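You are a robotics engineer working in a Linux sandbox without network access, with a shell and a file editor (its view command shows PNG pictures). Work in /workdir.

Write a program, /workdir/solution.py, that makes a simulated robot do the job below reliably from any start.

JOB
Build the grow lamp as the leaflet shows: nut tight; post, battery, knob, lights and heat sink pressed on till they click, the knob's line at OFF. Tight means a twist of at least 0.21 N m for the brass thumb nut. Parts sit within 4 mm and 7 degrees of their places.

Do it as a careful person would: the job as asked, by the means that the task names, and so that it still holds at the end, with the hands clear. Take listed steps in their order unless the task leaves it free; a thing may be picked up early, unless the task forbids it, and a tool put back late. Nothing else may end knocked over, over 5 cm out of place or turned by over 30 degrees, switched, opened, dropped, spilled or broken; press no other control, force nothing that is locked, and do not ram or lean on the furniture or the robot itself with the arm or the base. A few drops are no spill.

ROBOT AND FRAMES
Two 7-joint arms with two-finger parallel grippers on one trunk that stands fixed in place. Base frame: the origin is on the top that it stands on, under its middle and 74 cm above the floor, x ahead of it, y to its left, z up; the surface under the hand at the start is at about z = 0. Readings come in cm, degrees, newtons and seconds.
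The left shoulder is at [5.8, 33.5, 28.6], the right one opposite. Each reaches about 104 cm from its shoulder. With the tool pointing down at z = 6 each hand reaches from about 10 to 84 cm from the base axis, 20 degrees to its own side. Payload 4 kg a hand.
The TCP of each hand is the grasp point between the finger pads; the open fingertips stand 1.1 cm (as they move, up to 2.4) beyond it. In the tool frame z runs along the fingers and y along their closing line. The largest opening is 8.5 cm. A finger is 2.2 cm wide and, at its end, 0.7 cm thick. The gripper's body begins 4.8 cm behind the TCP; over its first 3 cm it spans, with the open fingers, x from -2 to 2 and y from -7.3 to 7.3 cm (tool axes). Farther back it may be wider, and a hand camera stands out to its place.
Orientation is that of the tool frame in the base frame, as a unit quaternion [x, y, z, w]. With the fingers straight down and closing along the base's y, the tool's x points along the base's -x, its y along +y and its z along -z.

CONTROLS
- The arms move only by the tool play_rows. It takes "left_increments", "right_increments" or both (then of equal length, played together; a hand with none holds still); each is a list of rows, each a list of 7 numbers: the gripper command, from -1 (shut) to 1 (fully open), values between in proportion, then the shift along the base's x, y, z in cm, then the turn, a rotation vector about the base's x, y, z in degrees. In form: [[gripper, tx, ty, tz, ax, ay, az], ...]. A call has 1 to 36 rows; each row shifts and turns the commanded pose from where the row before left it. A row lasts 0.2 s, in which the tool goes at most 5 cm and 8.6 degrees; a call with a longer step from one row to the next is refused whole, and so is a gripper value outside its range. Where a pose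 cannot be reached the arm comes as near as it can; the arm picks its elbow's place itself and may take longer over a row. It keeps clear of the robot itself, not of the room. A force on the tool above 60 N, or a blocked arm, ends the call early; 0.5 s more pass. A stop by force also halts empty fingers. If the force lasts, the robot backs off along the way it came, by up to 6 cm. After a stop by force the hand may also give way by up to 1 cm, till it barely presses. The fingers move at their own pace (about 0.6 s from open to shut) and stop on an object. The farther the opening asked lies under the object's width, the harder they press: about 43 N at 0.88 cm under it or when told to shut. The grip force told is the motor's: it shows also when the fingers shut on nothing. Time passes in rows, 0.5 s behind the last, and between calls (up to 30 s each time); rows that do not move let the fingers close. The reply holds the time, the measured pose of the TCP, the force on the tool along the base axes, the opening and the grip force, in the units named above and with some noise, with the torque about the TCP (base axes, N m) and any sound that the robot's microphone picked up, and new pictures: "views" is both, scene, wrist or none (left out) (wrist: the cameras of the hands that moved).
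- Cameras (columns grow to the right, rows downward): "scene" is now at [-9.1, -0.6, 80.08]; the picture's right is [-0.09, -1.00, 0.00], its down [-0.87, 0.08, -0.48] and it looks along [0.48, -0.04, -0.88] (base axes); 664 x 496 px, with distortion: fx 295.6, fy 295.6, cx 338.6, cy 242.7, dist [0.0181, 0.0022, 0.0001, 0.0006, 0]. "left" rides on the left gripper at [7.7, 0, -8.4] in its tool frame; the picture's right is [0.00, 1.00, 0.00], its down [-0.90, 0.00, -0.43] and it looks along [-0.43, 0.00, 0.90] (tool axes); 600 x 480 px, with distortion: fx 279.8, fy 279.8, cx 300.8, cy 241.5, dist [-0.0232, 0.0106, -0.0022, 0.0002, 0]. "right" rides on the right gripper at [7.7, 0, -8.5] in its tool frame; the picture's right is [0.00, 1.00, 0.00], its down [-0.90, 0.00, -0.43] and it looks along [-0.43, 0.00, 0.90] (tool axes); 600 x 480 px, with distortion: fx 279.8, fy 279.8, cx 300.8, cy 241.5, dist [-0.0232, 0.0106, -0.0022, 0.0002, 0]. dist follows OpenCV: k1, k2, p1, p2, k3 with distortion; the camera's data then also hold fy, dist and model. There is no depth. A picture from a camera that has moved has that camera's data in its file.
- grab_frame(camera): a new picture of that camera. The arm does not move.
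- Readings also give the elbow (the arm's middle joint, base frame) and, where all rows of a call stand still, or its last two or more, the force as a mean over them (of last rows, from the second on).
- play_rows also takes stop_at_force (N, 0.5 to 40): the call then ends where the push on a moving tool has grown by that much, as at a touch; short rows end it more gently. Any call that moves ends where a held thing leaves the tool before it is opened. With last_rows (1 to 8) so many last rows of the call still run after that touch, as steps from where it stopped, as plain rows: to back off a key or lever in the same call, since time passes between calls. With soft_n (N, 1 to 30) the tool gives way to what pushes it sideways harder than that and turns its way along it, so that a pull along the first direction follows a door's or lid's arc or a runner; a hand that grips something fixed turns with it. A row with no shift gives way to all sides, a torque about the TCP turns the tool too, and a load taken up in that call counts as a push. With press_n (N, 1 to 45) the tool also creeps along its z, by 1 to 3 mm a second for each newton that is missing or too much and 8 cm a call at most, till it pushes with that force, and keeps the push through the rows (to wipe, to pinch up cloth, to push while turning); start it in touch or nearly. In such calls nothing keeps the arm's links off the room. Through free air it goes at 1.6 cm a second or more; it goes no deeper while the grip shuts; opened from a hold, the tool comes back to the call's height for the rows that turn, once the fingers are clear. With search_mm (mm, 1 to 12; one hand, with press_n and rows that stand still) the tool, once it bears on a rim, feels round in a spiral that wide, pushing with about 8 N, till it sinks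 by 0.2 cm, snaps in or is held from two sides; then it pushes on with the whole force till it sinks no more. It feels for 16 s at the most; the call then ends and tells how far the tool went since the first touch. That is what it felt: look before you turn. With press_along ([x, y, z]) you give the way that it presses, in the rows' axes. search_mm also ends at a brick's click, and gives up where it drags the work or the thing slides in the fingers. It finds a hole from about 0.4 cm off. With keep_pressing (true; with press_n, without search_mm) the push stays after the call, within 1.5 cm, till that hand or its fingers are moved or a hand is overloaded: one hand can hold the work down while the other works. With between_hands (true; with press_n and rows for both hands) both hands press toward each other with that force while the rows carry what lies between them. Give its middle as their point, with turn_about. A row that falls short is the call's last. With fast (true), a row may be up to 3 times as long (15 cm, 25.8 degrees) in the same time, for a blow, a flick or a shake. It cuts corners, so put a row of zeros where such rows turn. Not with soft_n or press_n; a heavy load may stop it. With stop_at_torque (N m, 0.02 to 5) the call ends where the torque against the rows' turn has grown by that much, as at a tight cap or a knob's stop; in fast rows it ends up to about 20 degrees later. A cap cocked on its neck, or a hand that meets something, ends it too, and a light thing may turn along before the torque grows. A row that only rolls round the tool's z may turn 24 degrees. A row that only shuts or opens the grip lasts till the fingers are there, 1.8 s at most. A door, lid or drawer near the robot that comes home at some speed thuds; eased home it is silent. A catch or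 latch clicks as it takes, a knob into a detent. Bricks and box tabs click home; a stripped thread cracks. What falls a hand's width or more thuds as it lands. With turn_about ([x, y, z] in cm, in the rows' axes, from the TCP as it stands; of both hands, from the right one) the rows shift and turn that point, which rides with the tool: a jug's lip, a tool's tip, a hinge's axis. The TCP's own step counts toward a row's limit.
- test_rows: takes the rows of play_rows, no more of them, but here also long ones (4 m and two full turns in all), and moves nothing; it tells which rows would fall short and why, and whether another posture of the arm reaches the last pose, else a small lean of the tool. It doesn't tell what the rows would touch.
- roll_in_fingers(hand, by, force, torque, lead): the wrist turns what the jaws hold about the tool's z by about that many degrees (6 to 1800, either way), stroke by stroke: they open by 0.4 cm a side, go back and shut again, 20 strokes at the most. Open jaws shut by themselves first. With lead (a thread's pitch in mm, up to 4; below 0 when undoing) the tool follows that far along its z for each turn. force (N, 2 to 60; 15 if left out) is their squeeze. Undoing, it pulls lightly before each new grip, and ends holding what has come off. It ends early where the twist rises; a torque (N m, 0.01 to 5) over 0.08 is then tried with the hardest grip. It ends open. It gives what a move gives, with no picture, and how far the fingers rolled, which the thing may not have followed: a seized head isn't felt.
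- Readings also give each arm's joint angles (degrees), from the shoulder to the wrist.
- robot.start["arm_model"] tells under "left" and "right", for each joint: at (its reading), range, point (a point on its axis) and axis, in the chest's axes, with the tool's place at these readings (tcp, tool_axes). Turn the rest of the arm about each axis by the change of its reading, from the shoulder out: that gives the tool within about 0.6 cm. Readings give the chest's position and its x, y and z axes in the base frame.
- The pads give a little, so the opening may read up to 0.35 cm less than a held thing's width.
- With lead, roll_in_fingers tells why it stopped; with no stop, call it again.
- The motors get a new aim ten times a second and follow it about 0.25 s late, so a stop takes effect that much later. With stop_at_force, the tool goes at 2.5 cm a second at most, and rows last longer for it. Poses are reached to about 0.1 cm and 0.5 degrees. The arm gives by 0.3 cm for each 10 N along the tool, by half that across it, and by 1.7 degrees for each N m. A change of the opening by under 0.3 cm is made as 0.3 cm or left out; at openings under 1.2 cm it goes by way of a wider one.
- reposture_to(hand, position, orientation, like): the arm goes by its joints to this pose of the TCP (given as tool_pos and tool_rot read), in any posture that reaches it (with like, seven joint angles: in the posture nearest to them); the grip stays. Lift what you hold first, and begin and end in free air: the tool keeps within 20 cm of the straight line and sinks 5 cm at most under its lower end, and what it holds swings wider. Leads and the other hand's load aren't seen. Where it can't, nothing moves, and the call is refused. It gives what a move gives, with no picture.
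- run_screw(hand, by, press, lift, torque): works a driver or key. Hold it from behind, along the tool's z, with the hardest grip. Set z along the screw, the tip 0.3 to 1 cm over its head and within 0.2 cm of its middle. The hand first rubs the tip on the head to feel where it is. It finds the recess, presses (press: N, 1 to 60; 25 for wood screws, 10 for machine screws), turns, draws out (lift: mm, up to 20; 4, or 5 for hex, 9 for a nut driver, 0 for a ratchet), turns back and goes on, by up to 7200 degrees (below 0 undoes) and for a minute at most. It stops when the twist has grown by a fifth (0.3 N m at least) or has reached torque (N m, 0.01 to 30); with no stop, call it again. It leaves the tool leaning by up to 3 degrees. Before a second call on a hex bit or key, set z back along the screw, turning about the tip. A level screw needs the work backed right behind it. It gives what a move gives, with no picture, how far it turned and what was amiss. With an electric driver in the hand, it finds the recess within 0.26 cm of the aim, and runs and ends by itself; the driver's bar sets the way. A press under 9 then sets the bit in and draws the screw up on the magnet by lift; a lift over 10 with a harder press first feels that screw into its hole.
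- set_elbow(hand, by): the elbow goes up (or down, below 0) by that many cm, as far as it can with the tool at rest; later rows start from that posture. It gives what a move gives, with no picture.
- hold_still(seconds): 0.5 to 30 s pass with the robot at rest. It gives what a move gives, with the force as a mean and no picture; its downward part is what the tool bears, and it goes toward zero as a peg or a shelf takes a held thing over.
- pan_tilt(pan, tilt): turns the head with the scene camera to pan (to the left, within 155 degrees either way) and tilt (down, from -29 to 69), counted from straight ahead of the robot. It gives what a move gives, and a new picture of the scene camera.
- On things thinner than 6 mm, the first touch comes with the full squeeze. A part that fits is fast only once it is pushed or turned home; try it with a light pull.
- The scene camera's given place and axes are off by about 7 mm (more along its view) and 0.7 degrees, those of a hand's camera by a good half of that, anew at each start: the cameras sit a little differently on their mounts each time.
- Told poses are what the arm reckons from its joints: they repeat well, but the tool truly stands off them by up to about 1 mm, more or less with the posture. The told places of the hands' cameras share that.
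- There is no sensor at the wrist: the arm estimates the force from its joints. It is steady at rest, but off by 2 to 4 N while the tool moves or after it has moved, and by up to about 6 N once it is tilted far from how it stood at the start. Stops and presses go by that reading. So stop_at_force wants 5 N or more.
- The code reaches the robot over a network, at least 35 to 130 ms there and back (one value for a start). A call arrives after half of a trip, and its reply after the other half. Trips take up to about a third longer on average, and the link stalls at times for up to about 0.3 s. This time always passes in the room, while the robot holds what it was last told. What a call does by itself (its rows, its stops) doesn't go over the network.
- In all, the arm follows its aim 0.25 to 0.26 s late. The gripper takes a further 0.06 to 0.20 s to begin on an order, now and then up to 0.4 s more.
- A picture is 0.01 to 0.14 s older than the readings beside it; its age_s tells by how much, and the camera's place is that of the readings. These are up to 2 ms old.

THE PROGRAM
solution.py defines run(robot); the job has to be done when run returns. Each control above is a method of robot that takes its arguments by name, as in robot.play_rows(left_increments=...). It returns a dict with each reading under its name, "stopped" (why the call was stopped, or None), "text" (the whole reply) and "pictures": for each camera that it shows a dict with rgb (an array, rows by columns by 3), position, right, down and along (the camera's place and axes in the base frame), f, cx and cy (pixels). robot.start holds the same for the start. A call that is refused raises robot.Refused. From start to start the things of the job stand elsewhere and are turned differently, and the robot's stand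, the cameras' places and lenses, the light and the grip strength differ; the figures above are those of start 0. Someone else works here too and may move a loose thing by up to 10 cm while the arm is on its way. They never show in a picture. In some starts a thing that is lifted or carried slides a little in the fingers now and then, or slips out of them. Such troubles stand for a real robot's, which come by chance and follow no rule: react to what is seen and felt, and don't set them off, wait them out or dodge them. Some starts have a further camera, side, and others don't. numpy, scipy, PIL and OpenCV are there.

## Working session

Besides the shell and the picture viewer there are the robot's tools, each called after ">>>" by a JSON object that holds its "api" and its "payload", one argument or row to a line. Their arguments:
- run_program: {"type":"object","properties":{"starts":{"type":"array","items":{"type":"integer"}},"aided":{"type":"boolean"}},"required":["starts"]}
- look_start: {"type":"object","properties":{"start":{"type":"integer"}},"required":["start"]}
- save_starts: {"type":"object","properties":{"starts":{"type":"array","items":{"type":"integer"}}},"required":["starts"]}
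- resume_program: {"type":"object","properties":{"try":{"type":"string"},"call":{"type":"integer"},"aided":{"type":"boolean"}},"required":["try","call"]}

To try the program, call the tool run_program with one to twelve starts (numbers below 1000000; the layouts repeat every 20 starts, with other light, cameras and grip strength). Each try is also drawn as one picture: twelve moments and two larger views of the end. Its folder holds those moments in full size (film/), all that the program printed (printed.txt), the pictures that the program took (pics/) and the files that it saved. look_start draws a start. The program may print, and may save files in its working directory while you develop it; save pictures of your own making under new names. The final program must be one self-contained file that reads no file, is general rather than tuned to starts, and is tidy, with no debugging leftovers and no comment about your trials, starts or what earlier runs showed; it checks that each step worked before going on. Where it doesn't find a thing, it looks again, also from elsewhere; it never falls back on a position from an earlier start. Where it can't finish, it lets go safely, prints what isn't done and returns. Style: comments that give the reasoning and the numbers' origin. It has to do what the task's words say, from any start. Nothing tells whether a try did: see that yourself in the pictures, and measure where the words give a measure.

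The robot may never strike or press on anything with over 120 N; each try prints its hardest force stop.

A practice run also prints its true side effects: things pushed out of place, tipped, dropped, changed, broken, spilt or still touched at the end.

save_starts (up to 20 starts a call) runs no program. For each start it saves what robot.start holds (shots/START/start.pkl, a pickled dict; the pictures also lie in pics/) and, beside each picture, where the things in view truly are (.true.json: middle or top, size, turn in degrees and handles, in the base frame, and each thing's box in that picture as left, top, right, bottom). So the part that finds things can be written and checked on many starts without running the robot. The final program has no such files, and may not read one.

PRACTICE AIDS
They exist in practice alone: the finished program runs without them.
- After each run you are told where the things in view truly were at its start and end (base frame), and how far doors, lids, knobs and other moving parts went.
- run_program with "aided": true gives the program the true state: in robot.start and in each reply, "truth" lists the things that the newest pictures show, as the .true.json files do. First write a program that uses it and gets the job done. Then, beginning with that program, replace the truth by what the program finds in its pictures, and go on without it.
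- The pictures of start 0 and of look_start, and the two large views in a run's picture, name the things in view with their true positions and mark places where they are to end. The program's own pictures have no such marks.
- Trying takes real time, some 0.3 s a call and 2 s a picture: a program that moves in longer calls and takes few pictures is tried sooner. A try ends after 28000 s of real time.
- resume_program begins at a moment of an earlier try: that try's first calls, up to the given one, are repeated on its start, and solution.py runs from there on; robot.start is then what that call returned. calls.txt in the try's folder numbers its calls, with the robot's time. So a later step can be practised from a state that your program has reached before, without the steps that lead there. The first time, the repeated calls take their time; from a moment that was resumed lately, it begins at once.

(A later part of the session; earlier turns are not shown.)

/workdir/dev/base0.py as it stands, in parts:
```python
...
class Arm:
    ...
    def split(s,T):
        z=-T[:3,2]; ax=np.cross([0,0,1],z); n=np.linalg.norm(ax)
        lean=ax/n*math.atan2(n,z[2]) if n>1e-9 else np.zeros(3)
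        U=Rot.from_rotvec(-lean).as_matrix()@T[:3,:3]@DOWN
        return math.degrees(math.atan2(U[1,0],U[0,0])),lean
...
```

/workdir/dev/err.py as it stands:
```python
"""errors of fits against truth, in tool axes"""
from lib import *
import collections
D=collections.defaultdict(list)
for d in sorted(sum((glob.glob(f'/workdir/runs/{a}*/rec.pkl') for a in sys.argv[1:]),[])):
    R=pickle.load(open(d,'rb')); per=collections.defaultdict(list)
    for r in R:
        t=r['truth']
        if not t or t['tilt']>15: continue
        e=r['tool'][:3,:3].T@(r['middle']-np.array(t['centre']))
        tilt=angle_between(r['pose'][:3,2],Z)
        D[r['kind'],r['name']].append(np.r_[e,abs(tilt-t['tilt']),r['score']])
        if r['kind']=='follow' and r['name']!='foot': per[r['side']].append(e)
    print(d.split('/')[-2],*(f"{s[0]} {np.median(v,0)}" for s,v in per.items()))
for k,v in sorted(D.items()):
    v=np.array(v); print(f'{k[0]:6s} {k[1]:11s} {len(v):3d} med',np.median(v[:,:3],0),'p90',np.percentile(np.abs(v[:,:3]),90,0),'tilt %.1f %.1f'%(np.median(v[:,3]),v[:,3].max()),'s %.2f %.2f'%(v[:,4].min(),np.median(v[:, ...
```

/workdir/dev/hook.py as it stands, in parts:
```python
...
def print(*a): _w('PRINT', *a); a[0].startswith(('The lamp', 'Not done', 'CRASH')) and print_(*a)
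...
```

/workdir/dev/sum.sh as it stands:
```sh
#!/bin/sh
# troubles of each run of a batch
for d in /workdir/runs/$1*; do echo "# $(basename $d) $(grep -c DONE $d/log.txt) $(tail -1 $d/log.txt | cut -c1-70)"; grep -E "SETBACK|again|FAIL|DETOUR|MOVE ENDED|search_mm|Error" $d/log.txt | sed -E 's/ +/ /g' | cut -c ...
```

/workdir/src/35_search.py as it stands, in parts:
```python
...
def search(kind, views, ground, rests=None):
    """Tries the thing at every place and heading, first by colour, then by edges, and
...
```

>>> {"api": "run_program", "payload": {
  "starts": [1,3,4,6,7,8,9,10,11,15],
  "aided": true
}}

```text
start 1: the program ran to its end; ended at 809 s after 358 calls; force stops 0; side effects: none; picture: runs/015_start1/film.png
truly, at the start (base frame, cm): lamp foot middle [29.8, 0.0, 2.3], turned -174.0 degrees; clay saucer middle [37.0, 31.5, 1.4], turned -90.0 degrees; white lamp head middle [37.5, -30.9, 1.4], turned -90.0 degrees; black spacer middle [22.0, 33.0, 0.8], turned -90.0 degrees; green battery middle [22.0, 20.0, 1.8], turned -90.0 degrees; timer knob middle [28.2, 32.5, 1.3], turned -90.0 degrees; square lamp post middle [32.0, 21.5, 8.7], turned -90.0 degrees; brass thumb nut middle [22.0, 27.0, 1.1], turned -90.0 degrees; black heat sink middle [28.5, -32.7, 1.6], turned 90.0 degrees; grow lamp leaflet middle [55.5, -2.0, 13.3], turned -90.0 degrees; yellow lamp tray middle [30.0, 27.0, 1.7], turned -90.0 degrees; grey lamp tray middle [30.0, -31.0, 0.7], turned -90.0 degrees; blue towel middle [21.9, 52.0, 2.0], its own corners [[20.0, 52.3, 0.1], [13.4, 47.8, 1.2], [30.0, 46.6, 1.5], [36.3, 48.4, 0.1]], 21% lying open
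truly, at the end (base frame, cm): lamp foot middle [30.5, -0.6, 2.3], turned -173.0 degrees; clay saucer middle [29.2, -2.7, 2.2], turned 54.0 degrees; white lamp head middle [31.9, -2.9, 14.4], turned -173.0 degrees; green battery middle [37.5, 4.5, 2.6], turned -173.0 degrees; timer knob middle [21.6, 2.6, 2.1], turned -173.0 degrees; square lamp post middle [39.2, -2.1, 9.5], turned -83.0 degrees; red plug-in light middle [23.2, -20.3, 1.5], turned -124.0 degrees; blue plug-in light middle [21.5, -31.0, 1.5], turned -90.0 degrees; white plug-in light middle [19.6, -40.7, 1.5], turned -159.0 degrees; black heat sink middle [28.5, -32.7, 1.6], turned 90.0 degrees; tube plug middle [49.3, -62.0, 0.7], turned 90.0 degrees; tube plug middle [49.3, -63.9, 0.7], turned 90.0 degrees; tube plug middle [49.3, -65.8, 0.7], turned 90.0 degrees; blue towel middle [21.9, 52.0, 2.0], its own corners [[20.0, 52.3, 0.1], [13.4, 47.8, 1.2], [30.0, 46.6, 1.5], [36.3, 48.4, 0.1]], 21% lying open; tube plug middle [49.3, -67.7, 0.7], turned 90.0 degrees; tube plug middle [49.3, -69.6, 0.7], turned 90.0 degrees
Not done: nut, red light, blue light, white light, heat sink

start 3: the program ran to its end; ended at 916 s after 337 calls; force stops 0; side effects: none; picture: runs/015_start3/film.png
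truly, at the start (base frame, cm): lamp foot middle [28.3, -4.9, 2.3], turned 166.0 degrees; clay saucer middle [37.0, 31.5, 1.4], turned -90.0 degrees; white lamp head middle [37.5, -30.9, 1.4], turned -90.0 degrees; black spacer middle [22.0, 33.0, 0.8], turned -90.0 degrees; green battery middle [22.0, 20.0, 1.8], turned -90.0 degrees; timer knob middle [28.2, 32.5, 1.3], turned -90.0 degrees; square lamp post middle [32.0, 21.5, 8.7], turned -90.0 degrees; brass thumb nut middle [22.0, 27.0, 1.1], turned -90.0 degrees; red plug-in light middle [23.6, -20.5, 1.5], turned 33.0 degrees; blue plug-in light middle [21.5, -31.0, 1.5], turned -90.0 degrees; white plug-in light middle [21.9, -42.3, 1.5], turned 86.0 degrees; black heat sink middle [29.2, -31.0, 1.6], turned -90.0 degrees; grow lamp leaflet middle [55.5, -2.0, 13.3], turned -90.0 degrees; yellow lamp tray middle [30.0, 27.0, 1.7], turned -90.0 degrees; grey lamp tray middle [30.0, -31.0, 0.7], turned -90.0 degrees
truly, at the end (base frame, cm): lamp foot middle [28.4, -5.3, 2.3], turned 166.0 degrees; clay saucer middle [26.5, -6.9, 2.2], turned -149.0 degrees; white lamp head middle [28.8, -8.1, 14.7], turned 167.0 degrees; green battery middle [36.7, -3.0, 2.6], turned 165.0 degrees; timer knob middle [21.2, 0.8, 2.1], turned 167.0 degrees; square lamp post middle [36.1, -9.8, 9.5], turned 77.0 degrees; brass thumb nut middle [36.0, -9.8, 17.2], turned 33.0 degrees; black heat sink middle [26.3, -7.5, 16.3], turned -14.0 degrees; tube plug middle [49.3, -62.0, 0.7], turned 90.0 degrees; tube plug middle [49.3, -63.9, 0.7], turned 90.0 degrees; tube plug middle [49.3, -65.8, 0.7], turned 90.0 degrees; blue towel middle [21.9, 52.0, 2.0], its own corners [[20.0, 52.3, 0.1], [13.5, 47.8, 1.2], [30.0, 46.6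, 1.5], [36.3, 48.4, 0.1]], 21% lying open; tube plug middle [49.3, -67.7, 0.7], turned 90.0 degrees; tube plug middle [49.3, -69.6, 0.7], turned 90.0 degrees; drip tube middle [21.5, -62.0, 0.2]; tube plug middle [49.3, -71.5, 0.7], turned 90.0 degrees
The lamp is built.

start 4: the program ran to its end; ended at 3201 s after 429 calls; force stops 0; side effects: none; picture: runs/015_start4/film.png
truly, at the start (base frame, cm): lamp foot middle [24.9, 0.5, 2.3], turned 9.0 degrees; clay saucer middle [37.0, 31.5, 1.4], turned -90.0 degrees; white lamp head middle [37.5, -30.9, 1.4], turned -90.0 degrees; green battery middle [22.0, 20.0, 1.8], turned -90.0 degrees; timer knob middle [28.2, 32.5, 1.3], turned -90.0 degrees; square lamp post middle [32.0, 21.5, 8.7], turned -90.0 degrees; black heat sink middle [29.5, -34.6, 1.6], turned 96.0 degrees; grow lamp leaflet middle [55.5, -2.0, 13.3], turned -90.0 degrees; yellow lamp tray middle [30.0, 27.0, 1.7], turned -90.0 degrees; grey lamp tray middle [30.0, -31.0, 0.7], turned -90.0 degrees; blue towel middle [21.9, 52.0, 2.0], its own corners [[20.0, 52.3, 0.1], [13.4, 47.8, 1.2], [30.0, 46.6, 1.5], [36.3, 48.4, 0.1]], 21% lying open
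truly, at the end (base frame, cm): lamp foot middle [25.0, 0.1, 2.3], turned 10.0 degrees; clay saucer middle [26.2, 2.2, 2.2], turned 60.0 degrees; white lamp head middle [23.6, 2.3, 14.4], turned 10.0 degrees; green battery middle [18.3, -5.3, 2.6], turned -169.0 degrees; timer knob middle [34.1, -2.7, 2.1], turned 9.0 degrees; square lamp post middle [16.3, 1.1, 9.5], turned 100.0 degrees; brass thumb nut middle [16.2, 1.1, 17.3], turned -153.0 degrees; red plug-in light middle [23.8, -15.3, 1.3], turned 1.0 degrees; blue plug-in light middle [21.5, -31.0, 1.5], turned -90.0 degrees; white plug-in light middle [18.9, -36.8, 1.5], turned -160.0 degrees; black heat sink middle [29.5, -34.6, 1.6], turned 96.0 degrees; tube plug middle [49.3, -62.0, 0.7], turned 90.0 degrees; tube plug middle [49.3, -63.9, 0.7], turned 90.0 degrees; tube plug middle [49.3, -65.8, 0.7], turned 90.0 degrees; blue towel middle [21.9, 52.0, 2.0], its own corners [[20.0, 52.3, 0.1], [13.4, 47.8, 1.2], [30.0, 46.6, 1.5], [36.3, 48.4, 0.1]], 21% lying open; tube plug middle [49.3, -67.7, 0.7], turned 90.0 degrees
Not done: nut, red light, blue light, white light, heat sink

start 6: the program ran to its end; ended at 788 s after 277 calls; force stops 0; side effects: none; picture: runs/015_start6/film.png
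truly, at the start (base frame, cm): lamp foot middle [30.2, -8.3, 2.3], turned -4.0 degrees; clay saucer middle [35.5, 32.1, 1.4], turned -87.0 degrees; white lamp head middle [37.5, -30.9, 1.4], turned -90.0 degrees; black spacer middle [20.4, 32.9, 0.8], turned -87.0 degrees; green battery middle [21.0, 20.0, 1.8], turned -87.0 degrees; timer knob middle [26.6, 32.7, 1.3], turned -87.0 degrees; square lamp post middle [30.9, 21.9, 8.7], turned -87.0 degrees; brass thumb nut middle [20.7, 26.9, 1.1], turned -87.0 degrees; red plug-in light middle [21.5, -24.5, 1.5], turned -90.0 degrees; blue plug-in light middle [19.2, -38.5, 1.5], turned -85.0 degrees; white plug-in light middle [24.6, -46.5, 1.1], turned 131.0 degrees; black heat sink middle [29.2, -31.0, 1.6], turned -90.0 degrees; grow lamp leaflet middle [56.3, -3.2, 13.3], turned -91.0 degrees; yellow lamp tray middle [28.7, 27.3, 1.7], turned -87.0 degrees; grey lamp tray middle [30.0, -31.0, 0.7], turned -90.0 degrees
truly, at the end (base frame, cm): lamp foot middle [30.2, -8.3, 2.3], turned -4.0 degrees; clay saucer middle [31.9, -6.4, 2.2], turned -122.0 degrees; white lamp head middle [29.3, -5.9, 14.7], turned -5.0 degrees; black spacer middle [21.9, -5.2, 16.1], turned -47.0 degrees; green battery middle [22.5, -12.0, 2.6], turned 175.0 degrees; timer knob middle [38.4, -13.1, 2.1], turned -3.0 degrees; square lamp post middle [21.9, -5.3, 9.5], turned -94.0 degrees; brass thumb nut middle [21.9, -5.3, 17.2], turned 136.0 degrees; black heat sink middle [31.8, -6.1, 16.3], turned -5.0 degrees; tube plug middle [49.3, -62.0, 0.7], turned 90.0 degrees; tube plug middle [49.3, -63.9, 0.7], turned 90.0 degrees; tube plug middle [49.3, -65.8, 0.7], turned 90.0 degrees; blue towel middle [21.9, 52.0, 2.0],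 its own corners [[20.0, 52.3, 0.1], [13.5, 47.8, 1.2], [30.0, 46.6, 1.5], [36.3, 48.4, 0.1]], 21% lying open; tube plug middle [49.3, -67.7, 0.7], turned 90.0 degrees; tube plug middle [49.3, -69.6, 0.7], turned 90.0 degrees; drip tube middle [21.5, -62.0, 0.2]
The lamp is built.

start 7: the program ran to its end; ended at 779 s after 345 calls; force stops 3, the hardest at 89 N; side effects: none; picture: runs/015_start7/film.png
truly, at the start (base frame, cm): lamp foot middle [26.4, -3.1, 2.3], turned -134.0 degrees; clay saucer middle [35.1, 31.0, 1.4], turned -84.0 degrees; white lamp head middle [37.5, -30.9, 1.4], turned -90.0 degrees; black spacer middle [20.0, 31.0, 0.8], turned -84.0 degrees; green battery middle [21.3, 18.1, 1.8], turned -84.0 degrees; timer knob middle [26.3, 31.1, 1.3], turned -84.0 degrees; square lamp post middle [31.1, 20.6, 8.7], turned -84.0 degrees; brass thumb nut middle [20.6, 25.0, 1.1], turned -84.0 degrees; red plug-in light middle [23.4, -21.5, 1.5], turned -156.0 degrees; blue plug-in light middle [21.5, -31.0, 1.5], turned -90.0 degrees; white plug-in light middle [18.0, -37.4, 1.5], turned -55.0 degrees; black heat sink middle [29.2, -31.0, 1.6], turned -90.0 degrees; grow lamp leaflet middle [56.3, -0.7, 13.3], turned -92.0 degrees; yellow lamp tray middle [28.6, 25.8, 1.7], turned -84.0 degrees; grey lamp tray middle [30.0, -31.0, 0.7], turned -90.0 degrees
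truly, at the end (base frame, cm): lamp foot middle [26.4, -7.2, 2.9], turned -154.0 degrees; clay saucer middle [25.9, -9.7, 3.0], turned -89.0 degrees; white lamp head middle [27.9, -7.9, 15.2], turned -154.0 degrees; black spacer middle [34.6, -4.5, 17.0], turned 177.0 degrees; green battery middle [31.3, -0.2, 2.8], turned -154.0 degrees; timer knob middle [16.9, -7.2, 2.3], turned -155.0 degrees; square lamp post middle [34.8, -5.2, 10.3], turned -154.0 degrees; red plug-in light middle [23.3, -21.7, 1.5], turned -156.0 degrees; blue plug-in light middle [21.5, -31.2, 1.5], turned -90.0 degrees; white plug-in light middle [18.0, -37.7, 1.5], turned -54.0 degrees; black heat sink middle [29.2, -31.2, 1.6], turned -89.0 degrees; tube plug middle [49.3, -62.0, 0.7], turned 90.0 degrees; tube plug middle [49.3, -63.9, 0.7], turned 90.0 degrees; tube plug middle [49.3, -65.8, 0.7], turned 90.0 degrees; blue towel middle [21.9, 52.0, 2.0], its own corners [[20.0, 52.3, 0.1], [13.4, 47.8, 1.2], [30.0, 46.6, 1.5], [36.3, 48.4, 0.1]], 21% lying open; tube plug middle [49.3, -67.7, 0.7], turned 90.0 degrees
Not done: nut, red light, blue light, white light, heat sink

start 8: the program ran to its end; ended at 902 s after 330 calls; force stops 0; side effects: none; picture: runs/015_start8/film.png
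truly, at the start (base frame, cm): lamp foot middle [37.8, 1.2, 2.3], turned -108.0 degrees; clay saucer middle [41.0, 37.9, 1.4], turned -89.0 degrees; white lamp head middle [42.5, -25.9, 1.4], turned -90.0 degrees; black spacer middle [26.0, 39.2, 0.8], turned -89.0 degrees; green battery middle [26.1, 26.2, 1.8], turned -89.0 degrees; timer knob middle [32.2, 38.8, 1.3], turned -89.0 degrees; square lamp post middle [36.1, 27.8, 8.7], turned -89.0 degrees; brass thumb nut middle [26.0, 33.2, 1.1], turned -89.0 degrees; red plug-in light middle [30.2, -16.4, 1.5], turned -28.0 degrees; blue plug-in light middle [26.5, -26.0, 1.5], turned -90.0 degrees; white plug-in light middle [31.5, -35.9, 1.5], turned 106.0 degrees; black heat sink middle [34.2, -26.0, 1.6], turned -90.0 degrees; grow lamp leaflet middle [61.0, 2.2, 13.3], turned -90.0 degrees; yellow lamp tray middle [34.0, 33.3, 1.7], turned -89.0 degrees; grey lamp tray middle [35.0, -26.0, 0.7], turned -90.0 degrees; blue towel middle [26.9, 57.0, 2.0], its own corners [[25.0, 57.3, 0.1], [18.5, 52.8, 1.2], [35.0, 51.6, 1.5], [41.3, 53.4, 0.1]], 21% lying open
truly, at the end (base frame, cm): lamp foot middle [38.0, 1.3, 2.3], turned -107.0 degrees; clay saucer middle [39.5, -0.7, 2.2], turned 119.0 degrees; white lamp head middle [40.7, 1.6, 14.7], turned -108.0 degrees; green battery middle [36.3, 9.8, 2.6], turned -107.0 degrees; timer knob middle [31.5, -5.5, 2.1], turned -107.0 degrees; square lamp post middle [42.9, 8.7, 9.5], turned 73.0 degrees; brass thumb nut middle [42.9, 8.7, 17.2], turned -14.0 degrees; red plug-in light middle [41.1, 2.8, 15.3], turned -46.0 degrees; blue plug-in light middle [39.9, -0.8, 15.2], turned -164.0 degrees; black heat sink middle [39.9, -0.8, 16.3], turned 72.0 degrees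; blue towel middle [26.9, 57.0, 2.0], its own corners [[25.0, 57.3, 0.1], [18.5, 52.8, 1.2], [35.0, 51.6, 1.5], [41.3, 53.4, 0.1]], 21% lying open; drip tube middle [26.5, -57.0, 0.2]; drip tube middle [26.5, -58.9, 0.2]; drip tube middle [26.5, -60.8, 0.2]; drip tube middle [26.5, -62.7, 0.2]; drip tube middle [26.5, -64.6, 0.2]
The lamp is built.

start 9: the program ran to its end; ended at 775 s after 275 calls; force stops 0; side effects: none; picture: runs/015_start9/film.png
truly, at the start (base frame, cm): lamp foot middle [27.7, -2.6, 2.3], turned -122.0 degrees; clay saucer middle [35.9, 30.6, 1.4], turned -90.0 degrees; white lamp head middle [37.5, -30.9, 1.4], turned -90.0 degrees; green battery middle [21.0, 19.0, 1.8], turned -90.0 degrees; timer knob middle [27.1, 31.6, 1.3], turned -90.0 degrees; square lamp post middle [31.0, 20.6, 8.7], turned -90.0 degrees; brass thumb nut middle [21.0, 26.0, 1.1], turned -90.0 degrees; blue plug-in light middle [21.5, -31.0, 1.5], turned -90.0 degrees; white plug-in light middle [23.3, -42.2, 1.5], turned 106.0 degrees; black heat sink middle [29.2, -31.0, 1.6], turned -90.0 degrees; grow lamp leaflet middle [55.5, -2.0, 13.3], turned -90.0 degrees; yellow lamp tray middle [29.0, 26.1, 1.7], turned -90.0 degrees; grey lamp tray middle [30.0, -31.0, 0.7], turned -90.0 degrees
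truly, at the end (base frame, cm): lamp foot middle [27.8, -2.5, 2.3], turned -122.0 degrees; clay saucer middle [28.8, -4.8, 2.2], turned -76.0 degrees; white lamp head middle [30.5, -2.9, 14.7], turned -122.0 degrees; black spacer middle [34.5, 3.4, 16.1], turned -121.0 degrees; green battery middle [28.2, 6.1, 2.6], turned -121.0 degrees; timer knob middle [19.8, -7.5, 2.1], turned -122.0 degrees; square lamp post middle [34.4, 3.4, 9.5], turned -121.0 degrees; brass thumb nut middle [34.4, 3.4, 17.2], turned -130.0 degrees; black heat sink middle [29.2, -5.1, 16.3], turned -122.0 degrees; tube plug middle [49.3, -62.0, 0.7], turned 90.0 degrees; tube plug middle [49.3, -63.9, 0.7], turned 90.0 degrees; tube plug middle [49.3, -65.8, 0.7], turned 90.0 degrees; blue towel middle [21.9, 52.0, 2.0], its own corners [[20.0, 52.3, 0.1], [13.5, 47.8, 1.2], [30.0, 46.6, 1.5], [36.3, 48.4, 0.1]], 21% lying open; tube plug middle [49.3, -67.7, 0.7], turned 90.0 degrees; tube plug middle [49.3, -69.6, 0.7], turned 90.0 degrees; drip tube middle [21.5, -62.0, 0.2]
The lamp is built.

start 10: the program ran to its end; ended at 521 s after 134 calls; force stops 0; side effects: none; picture: runs/015_start10/film.png
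truly, at the start (base frame, cm): lamp foot middle [33.8, -12.4, 2.3], turned -27.0 degrees; clay saucer middle [42.0, 21.5, 1.4], turned -90.0 degrees; white lamp head middle [42.2, -42.8, 1.4], turned -90.0 degrees; black spacer middle [27.0, 23.0, 0.8], turned -90.0 degrees; green battery middle [27.0, 10.0, 1.8], turned -90.0 degrees; timer knob middle [33.2, 22.5, 1.3], turned -90.0 degrees; square lamp post middle [37.0, 11.5, 8.7], turned -90.0 degrees; brass thumb nut middle [27.0, 17.0, 1.1], turned -90.0 degrees; red plug-in light middle [27.9, -39.8, 1.5], turned 31.0 degrees; blue plug-in light middle [28.3, -45.7, 1.5], turned -65.0 degrees; white plug-in light middle [25.3, -53.6, 1.5], turned -107.0 degrees; black heat sink middle [33.9, -42.8, 1.6], turned -90.0 degrees; yellow lamp tray middle [35.0, 17.0, 1.7], turned -90.0 degrees; grow lamp leaflet middle [60.5, -12.0, 13.3], turned -90.0 degrees; grey lamp tray middle [34.7, -42.8, 0.7], turned -90.0 degrees; blue towel middle [26.9, 42.0, 2.0], its own corners [[25.0, 42.3, 0.1], [18.5, 37.8, 1.2], [35.0, 36.6, 1.5], [41.3, 38.4, 0.1]], 21% lying open
truly, at the end (base frame, cm): lamp foot middle [33.8, -12.4, 2.3], turned -27.0 degrees; clay saucer middle [36.1, -11.2, 2.2], turned -143.0 degrees; white lamp head middle [42.2, -42.8, 1.4], turned -90.0 degrees; black spacer middle [27.0, 23.0, 0.8], turned -90.0 degrees; green battery middle [33.7, 10.4, 1.8], turned -92.0 degrees; timer knob middle [33.2, 22.5, 1.3], turned -90.0 degrees; square lamp post middle [37.0, 11.5, 8.7], turned -90.0 degrees; brass thumb nut middle [27.0, 17.0, 1.1], turned -90.0 degrees; red plug-in light middle [27.9, -39.8, 1.5], turned 31.0 degrees; blue plug-in light middle [28.3, -45.7, 1.5], turned -65.0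 degrees; white plug-in light middle [25.3, -53.6, 1.5], turned -107.0 degrees; black heat sink middle [33.9, -42.8, 1.6], turned -90.0 degrees; grey lamp tray middle [34.7, -42.8, 0.7], turned -90.0 degrees; blue towel middle [26.9, 42.0, 2.0], its own corners [[25.0, 42.3, 0.1], [18.5, 37.8, 1.2], [35.0, 36.6, 1.5], [41.3, 38.4, 0.1]], 21% lying open; drip tube middle [26.5, -72.0, 0.2]; drip tube middle [26.5, -73.9, 0.2]
Not done: battery, knob, post, head, spacer, nut, red light, blue light, white light, heat sink

start 11: the program ran to its end; ended at 1079 s after 431 calls; force stops 0; side effects: lamp sink is still touched; picture: runs/015_start11/film.png
truly, at the start (base frame, cm): lamp foot middle [25.4, -5.6, 2.3], turned -162.0 degrees; clay saucer middle [35.4, 31.4, 1.4], turned -87.0 degrees; white lamp head middle [37.5, -30.9, 1.4], turned -90.0 degrees; black spacer middle [20.4, 32.2, 0.8], turned -87.0 degrees; green battery middle [21.0, 19.2, 1.8], turned -87.0 degrees; timer knob middle [26.6, 32.0, 1.3], turned -87.0 degrees; square lamp post middle [30.9, 21.2, 8.7], turned -87.0 degrees; brass thumb nut middle [20.7, 26.2, 1.1], turned -87.0 degrees; red plug-in light middle [21.5, -24.5, 1.5], turned -90.0 degrees; blue plug-in light middle [23.2, -32.9, 1.5], turned 18.0 degrees; white plug-in light middle [23.8, -48.5, 1.1], turned 124.0 degrees; black heat sink middle [29.6, -32.4, 1.6], turned 81.0 degrees; grow lamp leaflet middle [55.5, -2.0, 13.3], turned -90.0 degrees; yellow lamp tray middle [28.7, 26.6, 1.7], turned -87.0 degrees; grey lamp tray middle [30.0, -31.0, 0.7], turned -90.0 degrees
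truly, at the end (base frame, cm): lamp foot middle [26.3, -6.7, 2.3], turned -158.0 degrees; clay saucer middle [25.6, -9.1, 2.2], turned -95.0 degrees; white lamp head middle [28.2, -8.7, 14.7], turned -157.0 degrees; green battery middle [31.6, 0.0, 2.6], turned -158.0 degrees; timer knob middle [16.8, -6.1, 2.1], turned -158.0 degrees; square lamp post middle [35.1, -5.8, 9.5], turned -67.0 degrees; brass thumb nut middle [35.1, -5.8, 17.2], turned 175.0 degrees; black heat sink middle [25.9, -9.7, 16.4], turned 23.0 degrees; tube plug middle [49.3, -62.0, 0.7], turned 90.0 degrees; grey lamp tray middle [30.0, -31.0, 0.7], turned -90.0 degrees; tube plug middle [49.3, -63.9, 0.7], turned 90.0 degrees; tube plug middle [49.3, -65.8, 0.7], turned 90.0 degrees; tube plug middle [49.3, -67.7, 0.7], turned 90.0 degrees; tube plug middle [49.3, -69.6, 0.7], turned 90.0 degrees; drip tube middle [21.5, -62.0, 0.2]; grow lamp leaflet middle [55.5, -2.0, 13.3], turned -90.0 degrees
CRASH 'n'] > 430: raise RuntimeError('too long')
                       ^^^^^^^^^^^^^^^^^^^^^^^^^^^^^^
RuntimeError: too long

start 15: the program ran to its end; ended at 319 s after 118 calls; force stops 0; side effects: none; picture: runs/015_start15/film.png
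truly, at the start (base frame, cm): lamp foot middle [31.6, -12.9, 2.3], turned -137.0 degrees; clay saucer middle [40.4, 23.2, 1.4], turned -88.0 degrees; white lamp head middle [42.2, -40.9, 1.4], turned -89.0 degrees; black spacer middle [25.4, 24.1, 0.8], turned -88.0 degrees; green battery middle [25.9, 11.1, 1.8], turned -88.0 degrees; timer knob middle [31.6, 23.9, 1.3], turned -88.0 degrees; square lamp post middle [35.9, 13.0, 8.7], turned -88.0 degrees; brass thumb nut middle [25.6, 18.1, 1.1], turned -88.0 degrees; red plug-in light middle [28.6, -30.9, 1.5], turned 45.0 degrees; blue plug-in light middle [28.7, -41.8, 1.5], turned 12.0 degrees; white plug-in light middle [28.2, -51.7, 1.7], turned -160.0 degrees; black heat sink middle [33.9, -41.1, 1.6], turned -89.0 degrees; grow lamp leaflet middle [60.5, -12.0, 13.3], turned -90.0 degrees; yellow lamp tray middle [33.6, 18.5, 1.7], turned -88.0 degrees; grey lamp tray middle [34.7, -41.1, 0.7], turned -89.0 degrees
truly, at the end (base frame, cm): lamp foot middle [31.7, -12.9, 2.3], turned -137.0 degrees; clay saucer middle [31.9, -15.4, 2.2], turned -55.0 degrees; white lamp head middle [42.2, -40.9, 1.4], turned -89.0 degrees; black spacer middle [25.4, 24.1, 0.8], turned -88.0 degrees; green battery middle [34.2, -4.7, 2.6], turned -136.0 degrees; timer knob middle [31.6, 23.9, 1.3], turned -88.0 degrees; square lamp post middle [35.9, 13.0, 8.7], turned -88.0 degrees; brass thumb nut middle [25.6, 18.1, 1.1], turned -88.0 degrees; red plug-in light middle [28.6, -30.9, 1.5], turned 45.0 degrees; blue plug-in light middle [28.7, -41.8, 1.5], turned 12.0 degrees; white plug-in light middle [28.2, -51.7, 1.7], turned -160.0 degrees; black heat sink middle [33.9, -41.1, 1.6], turned -89.0 degrees; blue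 towel middle [26.9, 42.0, 2.0], its own corners [[25.0, 42.3, 0.1], [18.5, 37.8, 1.2], [35.0, 36.6, 1.5], [41.3, 38.4, 0.1]], 21% lying open; grey lamp tray middle [34.7, -41.1, 0.7], turned -89.0 degrees; drip tube middle [26.5, -72.0, 0.2]; drip tube middle [26.5, -73.9, 0.2]
Not done: knob, post, head, spacer, nut, red light, blue light, white light, heat sink
```

```bash
cd /workdir; sort -k2 -n /tmp/mem.txt | tail -1; dev/sum.sh 015 7 135 | sed -E 's/play ([rl]) \{.press_n.: 12, .search_mm.: 3\} the \w+ tool went since the first touch:/SEARCH \1/; s/\| stopped.*//'
```

```text
08:15:28 2323 3.46
# 015_start1 6 [358 809] PRINT Not done: nut, red light, blue light, white light, hea
[96 269] SEARCH r [0.05, -0.12, -0.79] 
[174 418] SEARCH r [0.45, 0.2, -0.02] [38.94, -1.39, 18.28] F 
[187 443] SEARCH r [0.11, 0.07, 0.07] 
[198 466] SEARCH r [0.19, 0.12, 0.09] 
[200 469] !! SETBACK in insert it does not go in
[204 479] MOVE ENDED [ 41.11 -10.05 2.27] [ 41.08 -10.05 2.56] [ 48.2 41.1 22.6 111.6 -28. 33.5 -0.3]
[224 517] SEARCH r [0.3, 0.09, 0.08] 
# 015_start10 1 [134 521] PRINT Not done: battery, knob, post, head, spacer, nut, red 
[61 194] follow battery 1 FAIL [27.07 9.45 1.6 ] y89.2 t0.0 s0.04 T[33.7, 10.4, 1.8] y-92 t0
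[67 207] again battery T[33.7, 10.4, 1.8] y-92 t0 cpu 52 mb 386
[70 220] MOVE ENDED [33.52 10.45 3.53] [33.29 10.61 5.7 ] [ 56.1 42.8 -11.4 96.6 27.1 40. 92.5]
[73 223] !! SETBACK in pick it is not between the fingers
[77 242] MOVE ENDED [33.55 10.32 3.56] [33.17 10.28 8. ] [ 11.7 33.5 -45.5 127.6 58.3 35.9 80.5]
[80 245] !! SETBACK in pick it is not between the fingers
[85 265] MOVE ENDED [33.55 10.44 3.52] [33.14 10.74 8.05] [ 52.4 41.1 -15.6 94.7 25.1 44.1 95.9]
# 015_start11 10 
[196 443] SEARCH r [0.48, 0.07, -0.44] 
[207 463] SEARCH r [0.09, 0.01, -0.03] 
[291 806] SEARCH r [0.1, 0.03, 0.04] 
[300 834] SEARCH r [-0.04, -0.66, -0.12] [21.51, -11.2, 18.11]
[304 840] follow head 1 FAIL [28.23 -8.1 14.76] y-161.8 t0.0 s0.18 T[28.2, -8.6, 14.7] y-158 t0
[304 840] !! SETBACK in line_up the head is not where it was
[307 850] MOVE ENDED [19.05 4.66 3.2 ] [19.06 4.69 3.44] [111.3 40.5 32.1 129.2 25.1 5.5 -90.7]
# 015_start15 2 [118 319] PRINT Not done: knob, post, head, spacer, nut, red light, bl
[115 300] !! SETBACK in choose no grip reaches it
[115 300] !! SETBACK in choose no grip reaches it
[115 300] !! SETBACK in choose no grip reaches it
[115 300] !! SETBACK in choose no grip reaches it
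[115 300] !! SETBACK in choose no grip reaches it
[115 300] !! SETBACK in choose no grip reaches it
[115 300] !! SETBACK in choose no grip reaches it
# 015_start3 11 [337 916] PRINT The lamp is built.
[164 388] SEARCH r [0.12, 0.04, 0.04] 
[178 420] SEARCH r [0.32, -0.35, 0.07] 
[188 442] SEARCH r [0.4, -0.04, 0.07] 
[190 446] !! SETBACK in insert it does not go in
[303 840] SEARCH r [-0.09, 0.17, -0.23] 
# 015_start4 6 [429 3201] PRINT Not done: nut, red light, blue light, white light, he
[80 243] SEARCH r [-0.21, -0.12, -0.58] | heard: snap | stoppe
[101 284] SEARCH r [0.05, -0.1, -0.76] 
[124 339] SEARCH r [0.19, 0.06, -0.08] [16.06, 1.61, 16.91] F 
[184 445] MOVE ENDED [15.51 -2. 22.26] [15.08 19.27 9.04] [ 76.1 42.7 -6.6 86.3 5.9 50.9 -30.2]
[185 446] !! SETBACK in route it slipped out of the fingers
[216 762] !! SETBACK in mount it is not fast
[243 1018] !! SETBACK in mount it is not fast
# 015_start6 11 [277 788] PRINT The lamp is built.
[79 229] SEARCH r [0.02, 0.01, -0.51] | heard: snap 
[249 725] SEARCH r [0.0, 0.09, -0.25] 
# 015_start7 6 [345 779] PRINT Not done: nut, red light, blue light, white light, hea
[165 371] SEARCH r [0.19, 0.34, 0.05] 
[184 412] SEARCH r [1.1, -0.31, -0.03] [35.28, 1.01, 19.93] F 
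[186 415] MOVE ENDED [35.28 1. 22.23] [34.87 0.37 21.39] [ 38.9 24. -14.4 94.9 6.7 62. 4.8]
[188 418] follow head 1 FAIL [28.6 -3.81 14.36] y-134.6 t0.0 s0.16 T[33.7, -3.8, 14.4] y-140 t3
[188 418] !! SETBACK in line_up the head is not where it was
[191 425] MOVE ENDED [41.21 5.19 3.24] [41.41 5.31 4.79] [ 41.9 50.3 -10.4 80.4 10.3 57.4 5.7]
[192 426] MOVE ENDED [41.21 5.19 2.54] [41.4 5.27 4.79] [ 41.9 50.4 -10.4 80.4 10.3 57.5 5.7]
# 015_start8 11 [330 902] PRINT The lamp is built.
[91 272] follow knob 1 FAIL [32.24 38.9 1.17] y48.7 t0.0 s0.01 T[38.4, 33.8, 1.3] y-83 t0
[97 287] again knob T[38.4, 33.8, 1.3] y-83 t0 cpu 55 mb 398
[100 295] MOVE ENDED [38.37 33.85 3.11] [38.48 33.81 4.53] [ 6. 30.5 10.3 129. -14.5 21.7 -50. ]
[103 298] !! SETBACK in pick it is not between the fingers
[118 328] SEARCH l [-0.07, 0.04, -0.76] 
[186 458] SEARCH r [0.14, 0.39, 0.07] 
[196 478] SEARCH r [0.11, 0.23, 0.06] 
# 015_start9 11 [275 775] PRINT The lamp is built.
[175 386] SEARCH r [0.09, 0.31, -0.55] 
```

```bash
cd /workdir && python3 dev/err.py 015
```

```text
015_start1 l [ 0.04 -0.12 -0.05] r [-0.07 -0.13  0.07]
015_start10 r [-0.05  0.02  0.06] l [ 0.   -0.08  0.07]
015_start11 l [-0.01 -0.07 -0.05] r [-0.03 -0.   -0.  ]
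015_start15 r [0.01 0.05 0.05]
015_start3 l [ 0.17  0.01 -0.1 ] r [-0.05 -0.01  0.03]
015_start4 l [-0.09 -0.03 -0.07] r [-0.03 -0.07 -0.01]
015_start6 l [ 0.01 -0.09 -0.07] r [ 0.07  0.02 -0.02]
015_start7 r [-0.01 -0.07 -0.01] l [ 0.03  0.01 -0.06]
015_start8 l [-0.07 -0.09  0.02] r [0.02 0.11 0.06]
015_start9 r [ 0.06  0.06 -0.  ] l [-0.16 -0.06 -0.07]
follow battery      64 med [-0.01 -0.01  0.07] p90 [0.09 0.16 0.11] tilt 0.1 4.0 s 0.04 0.87
follow blue light   20 med [ 0.02 -0.04  0.05] p90 [0.14 0.24 0.11] tilt 0.0 1.0 s 0.66 0.86
follow foot        138 med [-0.01  0.01  0.05] p90 [0.14 0.19 0.22] tilt 0.2 1.1 s 0.52 0.70
follow head        230 med [-0.06 -0.02 -0.  ] p90 [0.24 0.15 0.23] tilt 1.0 4.5 s 0.08 0.77
follow heat sink    19 med [-0.02 -0.09 -0.07] p90 [0.18 0.16 0.1 ] tilt 0.1 0.2 s 0.64 0.80
follow knob         36 med [-0.01 -0.05 -0.01] p90 [0.18 0.12 0.15] tilt 0.0 0.2 s 0.01 0.81
follow nut          48 med [ 0.03 -0.04 -0.05] p90 [0.1  0.16 0.11] tilt 0.0 4.0 s 0.02 0.86
follow post         59 med [-0.    0.02  0.05] p90 [0.18 0.14 0.18] tilt 0.1 0.1 s 0.55 0.73
follow red light    20 med [ 0.01 -0.11  0.06] p90 [0.16 0.17 0.14] tilt 0.0 1.0 s 0.75 0.86
follow saucer       40 med [ 0.03 -0.05 -0.06] p90 [0.13 0.12 0.11] tilt 0.1 0.3 s 0.80 0.87
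follow spacer       38 med [-0.06 -0.03  0.  ] p90 [0.12 0.13 0.27] tilt 0.0 3.0 s 0.66 0.83
follow white light  38 med [ 0.02 -0.01 -0.  ] p90 [0.13 0.13 0.08] tilt 0.0 1.0 s 0.58 0.81
held   battery      27 med [-0.05  0.03  0.1 ] p90 [0.12 0.14 0.16] tilt 0.5 1.1 s 0.75 0.85
held   blue light   17 med [-0.15 -0.02  0.05] p90 [0.28 0.12 0.2 ] tilt 0.6 3.6 s 0.52 0.61
held   head         27 med [-0.03 -0.   -0.  ] p90 [0.08 0.15 0.08] tilt 0.3 2.2 s 0.45 0.56
held   heat sink    15 med [-0.03 -0.05 -0.07] p90 [0.16 0.16 0.13] tilt 0.2 0.4 s 0.63 0.81
held   knob         25 med [-0.04 -0.02  0.03] p90 [0.14 0.17 0.1 ] tilt 0.5 0.8 s 0.53 0.71
held   nut          47 med [ 0.04 -0.05 -0.04] p90 [0.15 0.15 0.17] tilt 0.4 2.9 s 0.64 0.79
held   post         34 med [-0.01 -0.02  0.04] p90 [0.14 0.14 0.15] tilt 0.3 0.6 s 0.60 0.72
held   red light    15 med [-0.01 -0.04  0.11] p90 [0.15 0.14 0.16] tilt 0.2 0.9 s 0.63 0.73
held   saucer       32 med [ 0.04 -0.01 -0.07] p90 [0.14 0.1  0.12] tilt 0.3 0.9 s 0.75 0.85
held   spacer       62 med [-0.01 -0.01  0.  ] p90 [0.13 0.16 0.12] tilt 0.2 0.9 s 0.67 0.78
held   white light  36 med [ 0.03  0.02 -0.01] p90 [0.2  0.1  0.23] tilt 0.2 24.7 s 0.36 0.52
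```

```bash
cd /workdir && cat > dev/seg.sh <<'E'
#!/bin/sh
# dev/seg.sh run from to : log lines between call numbers, compact
awk -v a=$2 -v b=$3 '{n=substr($1,2)+0} n>=a&&n<=b' /workdir/runs/$1/log.txt | grep -v -E "${4:-PRINT}" | sed -E "s/ +/ /g; s/^\[([0-9]+) [0-9]+\]/\1/; s/play //; s/\{'press_n': ([0-9]+)\}/p\1/; s/\{'press_n': ([0-9]+), 'search_mm': [0-9.]+\} the \w+ tool went since the first touch:/SEARCH/; s/stopped in row [0-9]+ \(\w+ hand\)://; s/; the commanded pose is now the measured one//; s/, / /g; s/follow //; s/\[ /[/g; s/ \]/]/g" | cut -c1-${5:-190}
E
chmod +x dev/seg.sh; dev/seg.sh 015_start1 155 200; echo; dev/seg.sh 015_start3 152 168
```

```text
156 post 1 ok [38.58 -1.53 9.45] y5.6 t0.0 s0.82 T[38.6 -1.7 9.5] y-84 t0
156 head 1 ok [31.08 -2.28 14.37] y-174.2 t0.9 s0.75 T[31.2 -2.4 14.5] y-174 t2
156 DONE head T[31.2 -2.4 14.5] y-174 t2 cpu 67 mb 395
156 == PLAN spacer right direct cost 2.0 slant 0 open 4.0
158 spacer 1 ok [22.01 33.14 0.76] y1.3 t0.0 s0.76 T[22.0 33.0 0.8] y-90 t0
160 spacer 1 ok [22. 33.15 0.78] y1.3 t0.0 s0.87 T[22.0 33.0 0.8] y-90 t0
160 spacer 2 ok [22.02 33.13 0.81] y1.4 t0.0 s0.85 T[22.0 33.0 0.8] y-90 t0
163 held [22.05 33.23 1.86] y1.4 t0.1 s0.78 tool [-0.03 -0.06 2.13] T[22.0 33.1 1.8] y-89 t0
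165 held [38.84 -4.94 19.87] y51.5 t0.1 s0.76 tool [-0.04 -0.07 2.13] T[38.8 -5.1 19.8] y-39 t0
165 head 1 ok [31.1 -2.28 14.44] y-173.7 t0.1 s0.71 T[31.2 -2.4 14.5] y-174 t2
167 held [38.55 -1.44 18.83] y51.5 t0.1 s0.79 tool [-0.05 -0.07 2.14] T[38.5 -1.6 18.8] y-39 t0
167 head 2 ok [31.03 -2.28 14.29] y-174.0 t0.6 s0.70 T[31.2 -2.4 14.5] y-174 t2
169 held [38.42 -1.47 18.78] y51.5 t0.1 s0.82 tool [-0.05 -0.07 2.15] T[38.4 -1.6 18.8] y-39 t0
169 head 3 ok [30.97 -2.3 14.2] y-174.0 t0.8 s0.73 T[31.2 -2.4 14.5] y-174 t2
169 lined [38.4 -1.59 17.85]
171 r p8 [38.49 -1.59 19.49] F [3.1 0.8 3.1] w 2.13
172 r p8 [38.51 -1.61 18.54] F [3.7 0.4 2.1] w 2.13
173 r p8 [38.5 -1.59 18.3] F [1.3 -0.6 8.5] w 2.13
174 r SEARCH [0.45 0.2 -0.02] [38.94 -1.39 18.28] F [-4.9 -3.3 8.5] w 2.13
175 r p10 [38.97 -1.39 18.28] F [-4.6 -3.5 9.5] w 2.13
178 held [38.9 -4.91 19.64] y51.5 t0.3 s0.77 tool [-0.06 -0.07 2.15] T[38.9 -5.1 19.6] y-39 t1
178 head 1 ok [31.32 -2.38 14.33] y-172.4 t0.1 s0.69 T[31.4 -2.5 14.4] y-173 t3
180 held [38.65 -1.37 18.81] y51.5 t0.2 s0.80 tool [-0.06 -0.07 2.16] T[38.6 -1.5 18.8] y-39 t0
180 head 2 ok [31.26 -2.38 14.18] y-172.6 t0.6 s0.70 T[31.4 -2.5 14.4] y-173 t3
182 held [38.68 -1.37 18.7] y51.5 t0.4 s0.82 tool [-0.07 -0.07 2.17] T[38.6 -1.5 18.7] y-39 t0
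182 head 3 ok [31.24 -2.38 14.15] y-172.7 t0.9 s0.72 T[31.4 -2.5 14.4] y-173 t3
182 lined [38.69 -1.5 17.83]
184 r p8 [38.77 -1.53 19.07] F [2.2 0.8 1.5] w 2.13
185 r p8 [38.79 -1.53 18.3] F [0.1 0.4 5.1] w 2.13
186 r p8 [38.79 -1.53 18.29] F [-0.1 -0.4 8.3] w 2.13
187 r SEARCH [0.11 0.07 0.07] |  it sank and bears again or is held from two sides [38.87 -1.48 18.37] F [-1.0 -2.2 1.4] w 2.13
188 r p10 [38.94 -1.43 18.28] F [-2.4 -2.6 10.4] w 2.13
191 held [38.91 -4.94 19.65] y51.5 t0.2 s0.79 tool [-0.07 -0.06 2.17] T[38.9 -5.1 19.6] y-39 t0
191 head 1 ok [31.32 -2.43 14.33] y-172.5 t0.1 s0.67 T[31.4 -2.5 14.4] y-173 t2
193 held [38.71 -1.45 18.76] y51.5 t0.2 s0.81 tool [-0.07 -0.07 2.17] T[38.7 -1.6 18.8] y-39 t0
193 head 2 ok [31.3 -2.44 14.23] y-172.9 t0.6 s0.69 T[31.4 -2.5 14.4] y-173 t2
193 lined [38.77 -1.57 17.88]
195 r p8 [38.79 -1.6 19.15] F [3.0 -0.5 2.5] w 2.13
196 r p8 [38.8 -1.59 18.29] F [0.9 0.8 6.6] w 2.13
197 r p8 [38.81 -1.57 18.29] F [0.1 -0.5 9.0] w 2.13
198 r SEARCH [0.19 0.12 0.09] |  it sank and bears again or is held from two sides [38.99 -1.44 18.35] F [-0.3 -0.3 2.2] w 2.13
199 r p10 [39.06 -1.42 18.27] F [-1.0 -2.1 9.0] w 2.13
200 !! SETBACK in insert it does not go in

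153 held [35.04 -12.83 20.01] y-132.0 t0.1 s0.67 tool [-0.03 -0.04 2.23] T[35.1 -12.8 20.1] y138 t1
153 head 1 ok [28.61 -7.78 14.51] y168.0 t0.1 s0.70 T[28.7 -7.8 14.5] y168 t2
155 held [35.91 -9.35 18.97] y-132.0 t0.1 s0.71 tool [-0.03 -0.04 2.24] T[36.0 -9.4 19.0] y138 t1
155 head 2 ok [28.52 -7.74 14.32] y167.9 t0.5 s0.71 T[28.7 -7.8 14.5] y168 t2
157 held [35.77 -9.31 18.88] y-132.0 t0.1 s0.74 tool [-0.03 -0.04 2.24] T[35.9 -9.3 18.9] y138 t1
157 head 3 ok [28.42 -7.72 14.22] y167.9 t0.5 s0.73 T[28.7 -7.8 14.5] y168 t2
159 held [35.66 -9.33 18.68] y-132.0 t0.2 s0.75 tool [-0.04 -0.04 2.25] T[35.8 -9.3 18.8] y138 t1
159 head 4 ok [28.39 -7.72 14.17] y167.9 t0.7 s0.74 T[28.7 -7.8 14.5] y168 t2
159 lined [35.66 -9.32 17.91]
161 r p8 [35.73 -9.36 18.59] F [2.8 0.0 0.7] w 2.21
162 r p8 [35.74 -9.34 18.28] F [1.8 -0.9 7.9] w 2.21
163 r p8 [35.74 -9.34 18.27] F [1.9 -1.0 7.8] w 2.21
164 r SEARCH [0.12 0.04 0.04] |  it sank and bears again or is held from two sides [35.84 -9.3 18.34] F [-0.1 -0.1 2.9] w 2.21
165 r p10 [35.89 -9.31 18.29] F [-0.6 -0.6 8.2] w 2.21
168 held [34.87 -12.76 19.64] y-132.2 t0.2 s0.67 tool [-0.04 -0.04 2.25] T[35.0 -12.8 19.8] y138 t1
168 head 1 ok [28.52 -7.86 14.33] y167.6 t0.0 s0.67 T[28.6 -7.8 14.4] y167 t3
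```

```bash
cd /workdir && cat > dev/ins.py <<'E'
"""per insertion: height over the seat after the light push, search, snap force"""
import re,sys,glob,collections
D=collections.defaultdict(list)
for f in sorted(sum((glob.glob(f'/workdir/runs/{a}*/log.txt') for a in sys.argv[1:]),[])):
    cur=None
    for l in open(f):
        if '== PLAN' in l: part=re.search(r'PLAN (.*?) (left|right)',l)[1]; cur=None
        elif 'lined' in l: z0=float(l.split('lined')[1].strip(' []\n').split()[2]); cur=dict(s=f.split('start')[1].split('/')[0],t='',h=None); D[part].append(cur)
        elif cur and 'press_n' in l:
            n=int(re.search(r"press_n': (\d+)",l)[1]); z=float(re.search(r'([-\d.]+)\] F',l)[1]); w=float(l.split()[-1])
            if n==8: cur['h']=z-z0
            elif 'search_mm' in l:
                m=re.search(r'touch: \[([-\d.]+), ([-\d.]+), ([-\d.]+)',l); cur['t']+=f" S{(float(m[1])**2+float(m[2])**2)**.5:.2f}>{z-z0:.2f}" if m else ' S?'
            if 'snap' in l: cur['t']+=f" {'p' if w<.1 else 'g'}{n}"
        elif cur and 'twist' in l: cur['t']+=' tight'
for p,v in D.items(): print(p,'|'.join(f"{c['s']}:{c['h'] if c['h'] is not None else 9:.2f}{c['t']}" for c in v[:28]).replace('0.','.'))
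E
python3 dev/ins.py 015
```

```text
Traceback (most recent call last):
  File "/workdir/dev/ins.py", line 10, in <module>
    n=int(re.search(r"press_n': (\d+)",l)[1]); z=float(re.search(r'([-\d.]+)\] F',l)[1]); w=float(l.split()[-1])
          ~~~~~~~~~~~~~~~~~~~~~~~~~~~~~~~^^^
TypeError: 'NoneType' object is not subscriptable
```

```bash
cd /workdir && sed -i "s/elif cur and 'press_n' in l:/elif cur and \"press_n'\" in l:/" dev/ins.py && python3 dev/ins.py 015; grep -h "press_n" runs/015*/log.txt | grep -v "press_n'" | head -2 | cut -c1-300
```

```text
saucer 1:.03|10:.04|11:.14|15:.05|3:.15|4:.15|6:.07|7:.11|8:.13|9:.08
battery 1:.07 g18|11:.09 g18|15:.07 g18|3:.07 g18|4:.53 S.24>-.07 g12|6:.48 S.02>-.04 g12|7:.05 g18|8:-.01 g18|9:-.02 g18
knob 1:.84 S.13>.05 p40|11:.12 p40|3:.10 g28|4:.90 S.11>.14 g28|6:.06 p32|7:.10 p40|8:.80 S.08>.04 g18|9:.10 g28
post 1:.23 g38|11:.47 g28|3:.20 g28|4:1.03 S.20>.95|4:.40 g28|6:.35 g38|7:-.02 g38|8:.13 g38|9:-.03 g28
head 1:.03|11:.22|3:-.08|4:.21|6:.28|7:.01|8:.02|9:.00
spacer 1:.45 S.49>.43|1:.46 S.13>.54|1:.41 S.22>.47|1:.40 S.31>.49|1:2.26 S.04>.49|1:.35|11:.22|3:.36 S.13>.43|3:.44 S.47>.50|3:.37 S.40>.46|3:.01|4:.17|6:.14|7:.36 S.39>.39|8:.42 S.41>.50|8:.41 S.25>.44|8:.28|9:.31
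nut 1:2.01 S.39>1.45|1:1.91 S.39>1.37|1:1.59 S.54>1.54|11:1.70 S.49>1.25|11:1.14 S.09>1.12|11:.57 tight|3:.96 tight|4:-.17|4:-.01|4:-.26|4:-.12|4:-.04|4:-.04|4:1.31 S.16>.08|4:-.12|4:-.18|6:.92 tight|7:1.12 S1.14>1.09|8:.91 tight|9:1.79 S.32>1.22|9:.61 tight
red light 11:.67 p32|3:.40 g28|6:.46 g18|8:.46 g18|9:.64 g28
blue light 11:.57 g28|3:.64 p32|6:.57 g28|8:.58 p32|9:.71 g28
white light 11:1.01 S.10>1.04|11:1.16 S.66>1.04|11:.70 g28|3:.85 S.19>.60 g28|6:.77 S.09>.52 g28|8:.52 g28|9:.58 g28
heat sink 11:.37|3:.42 p22|6:.13 g28|8:.27 p22|9:.23 g28
    stopped = self.play([self.row()] * rows, press_n=force, press_along=[0, 0, -1], **options)['stopped']
```

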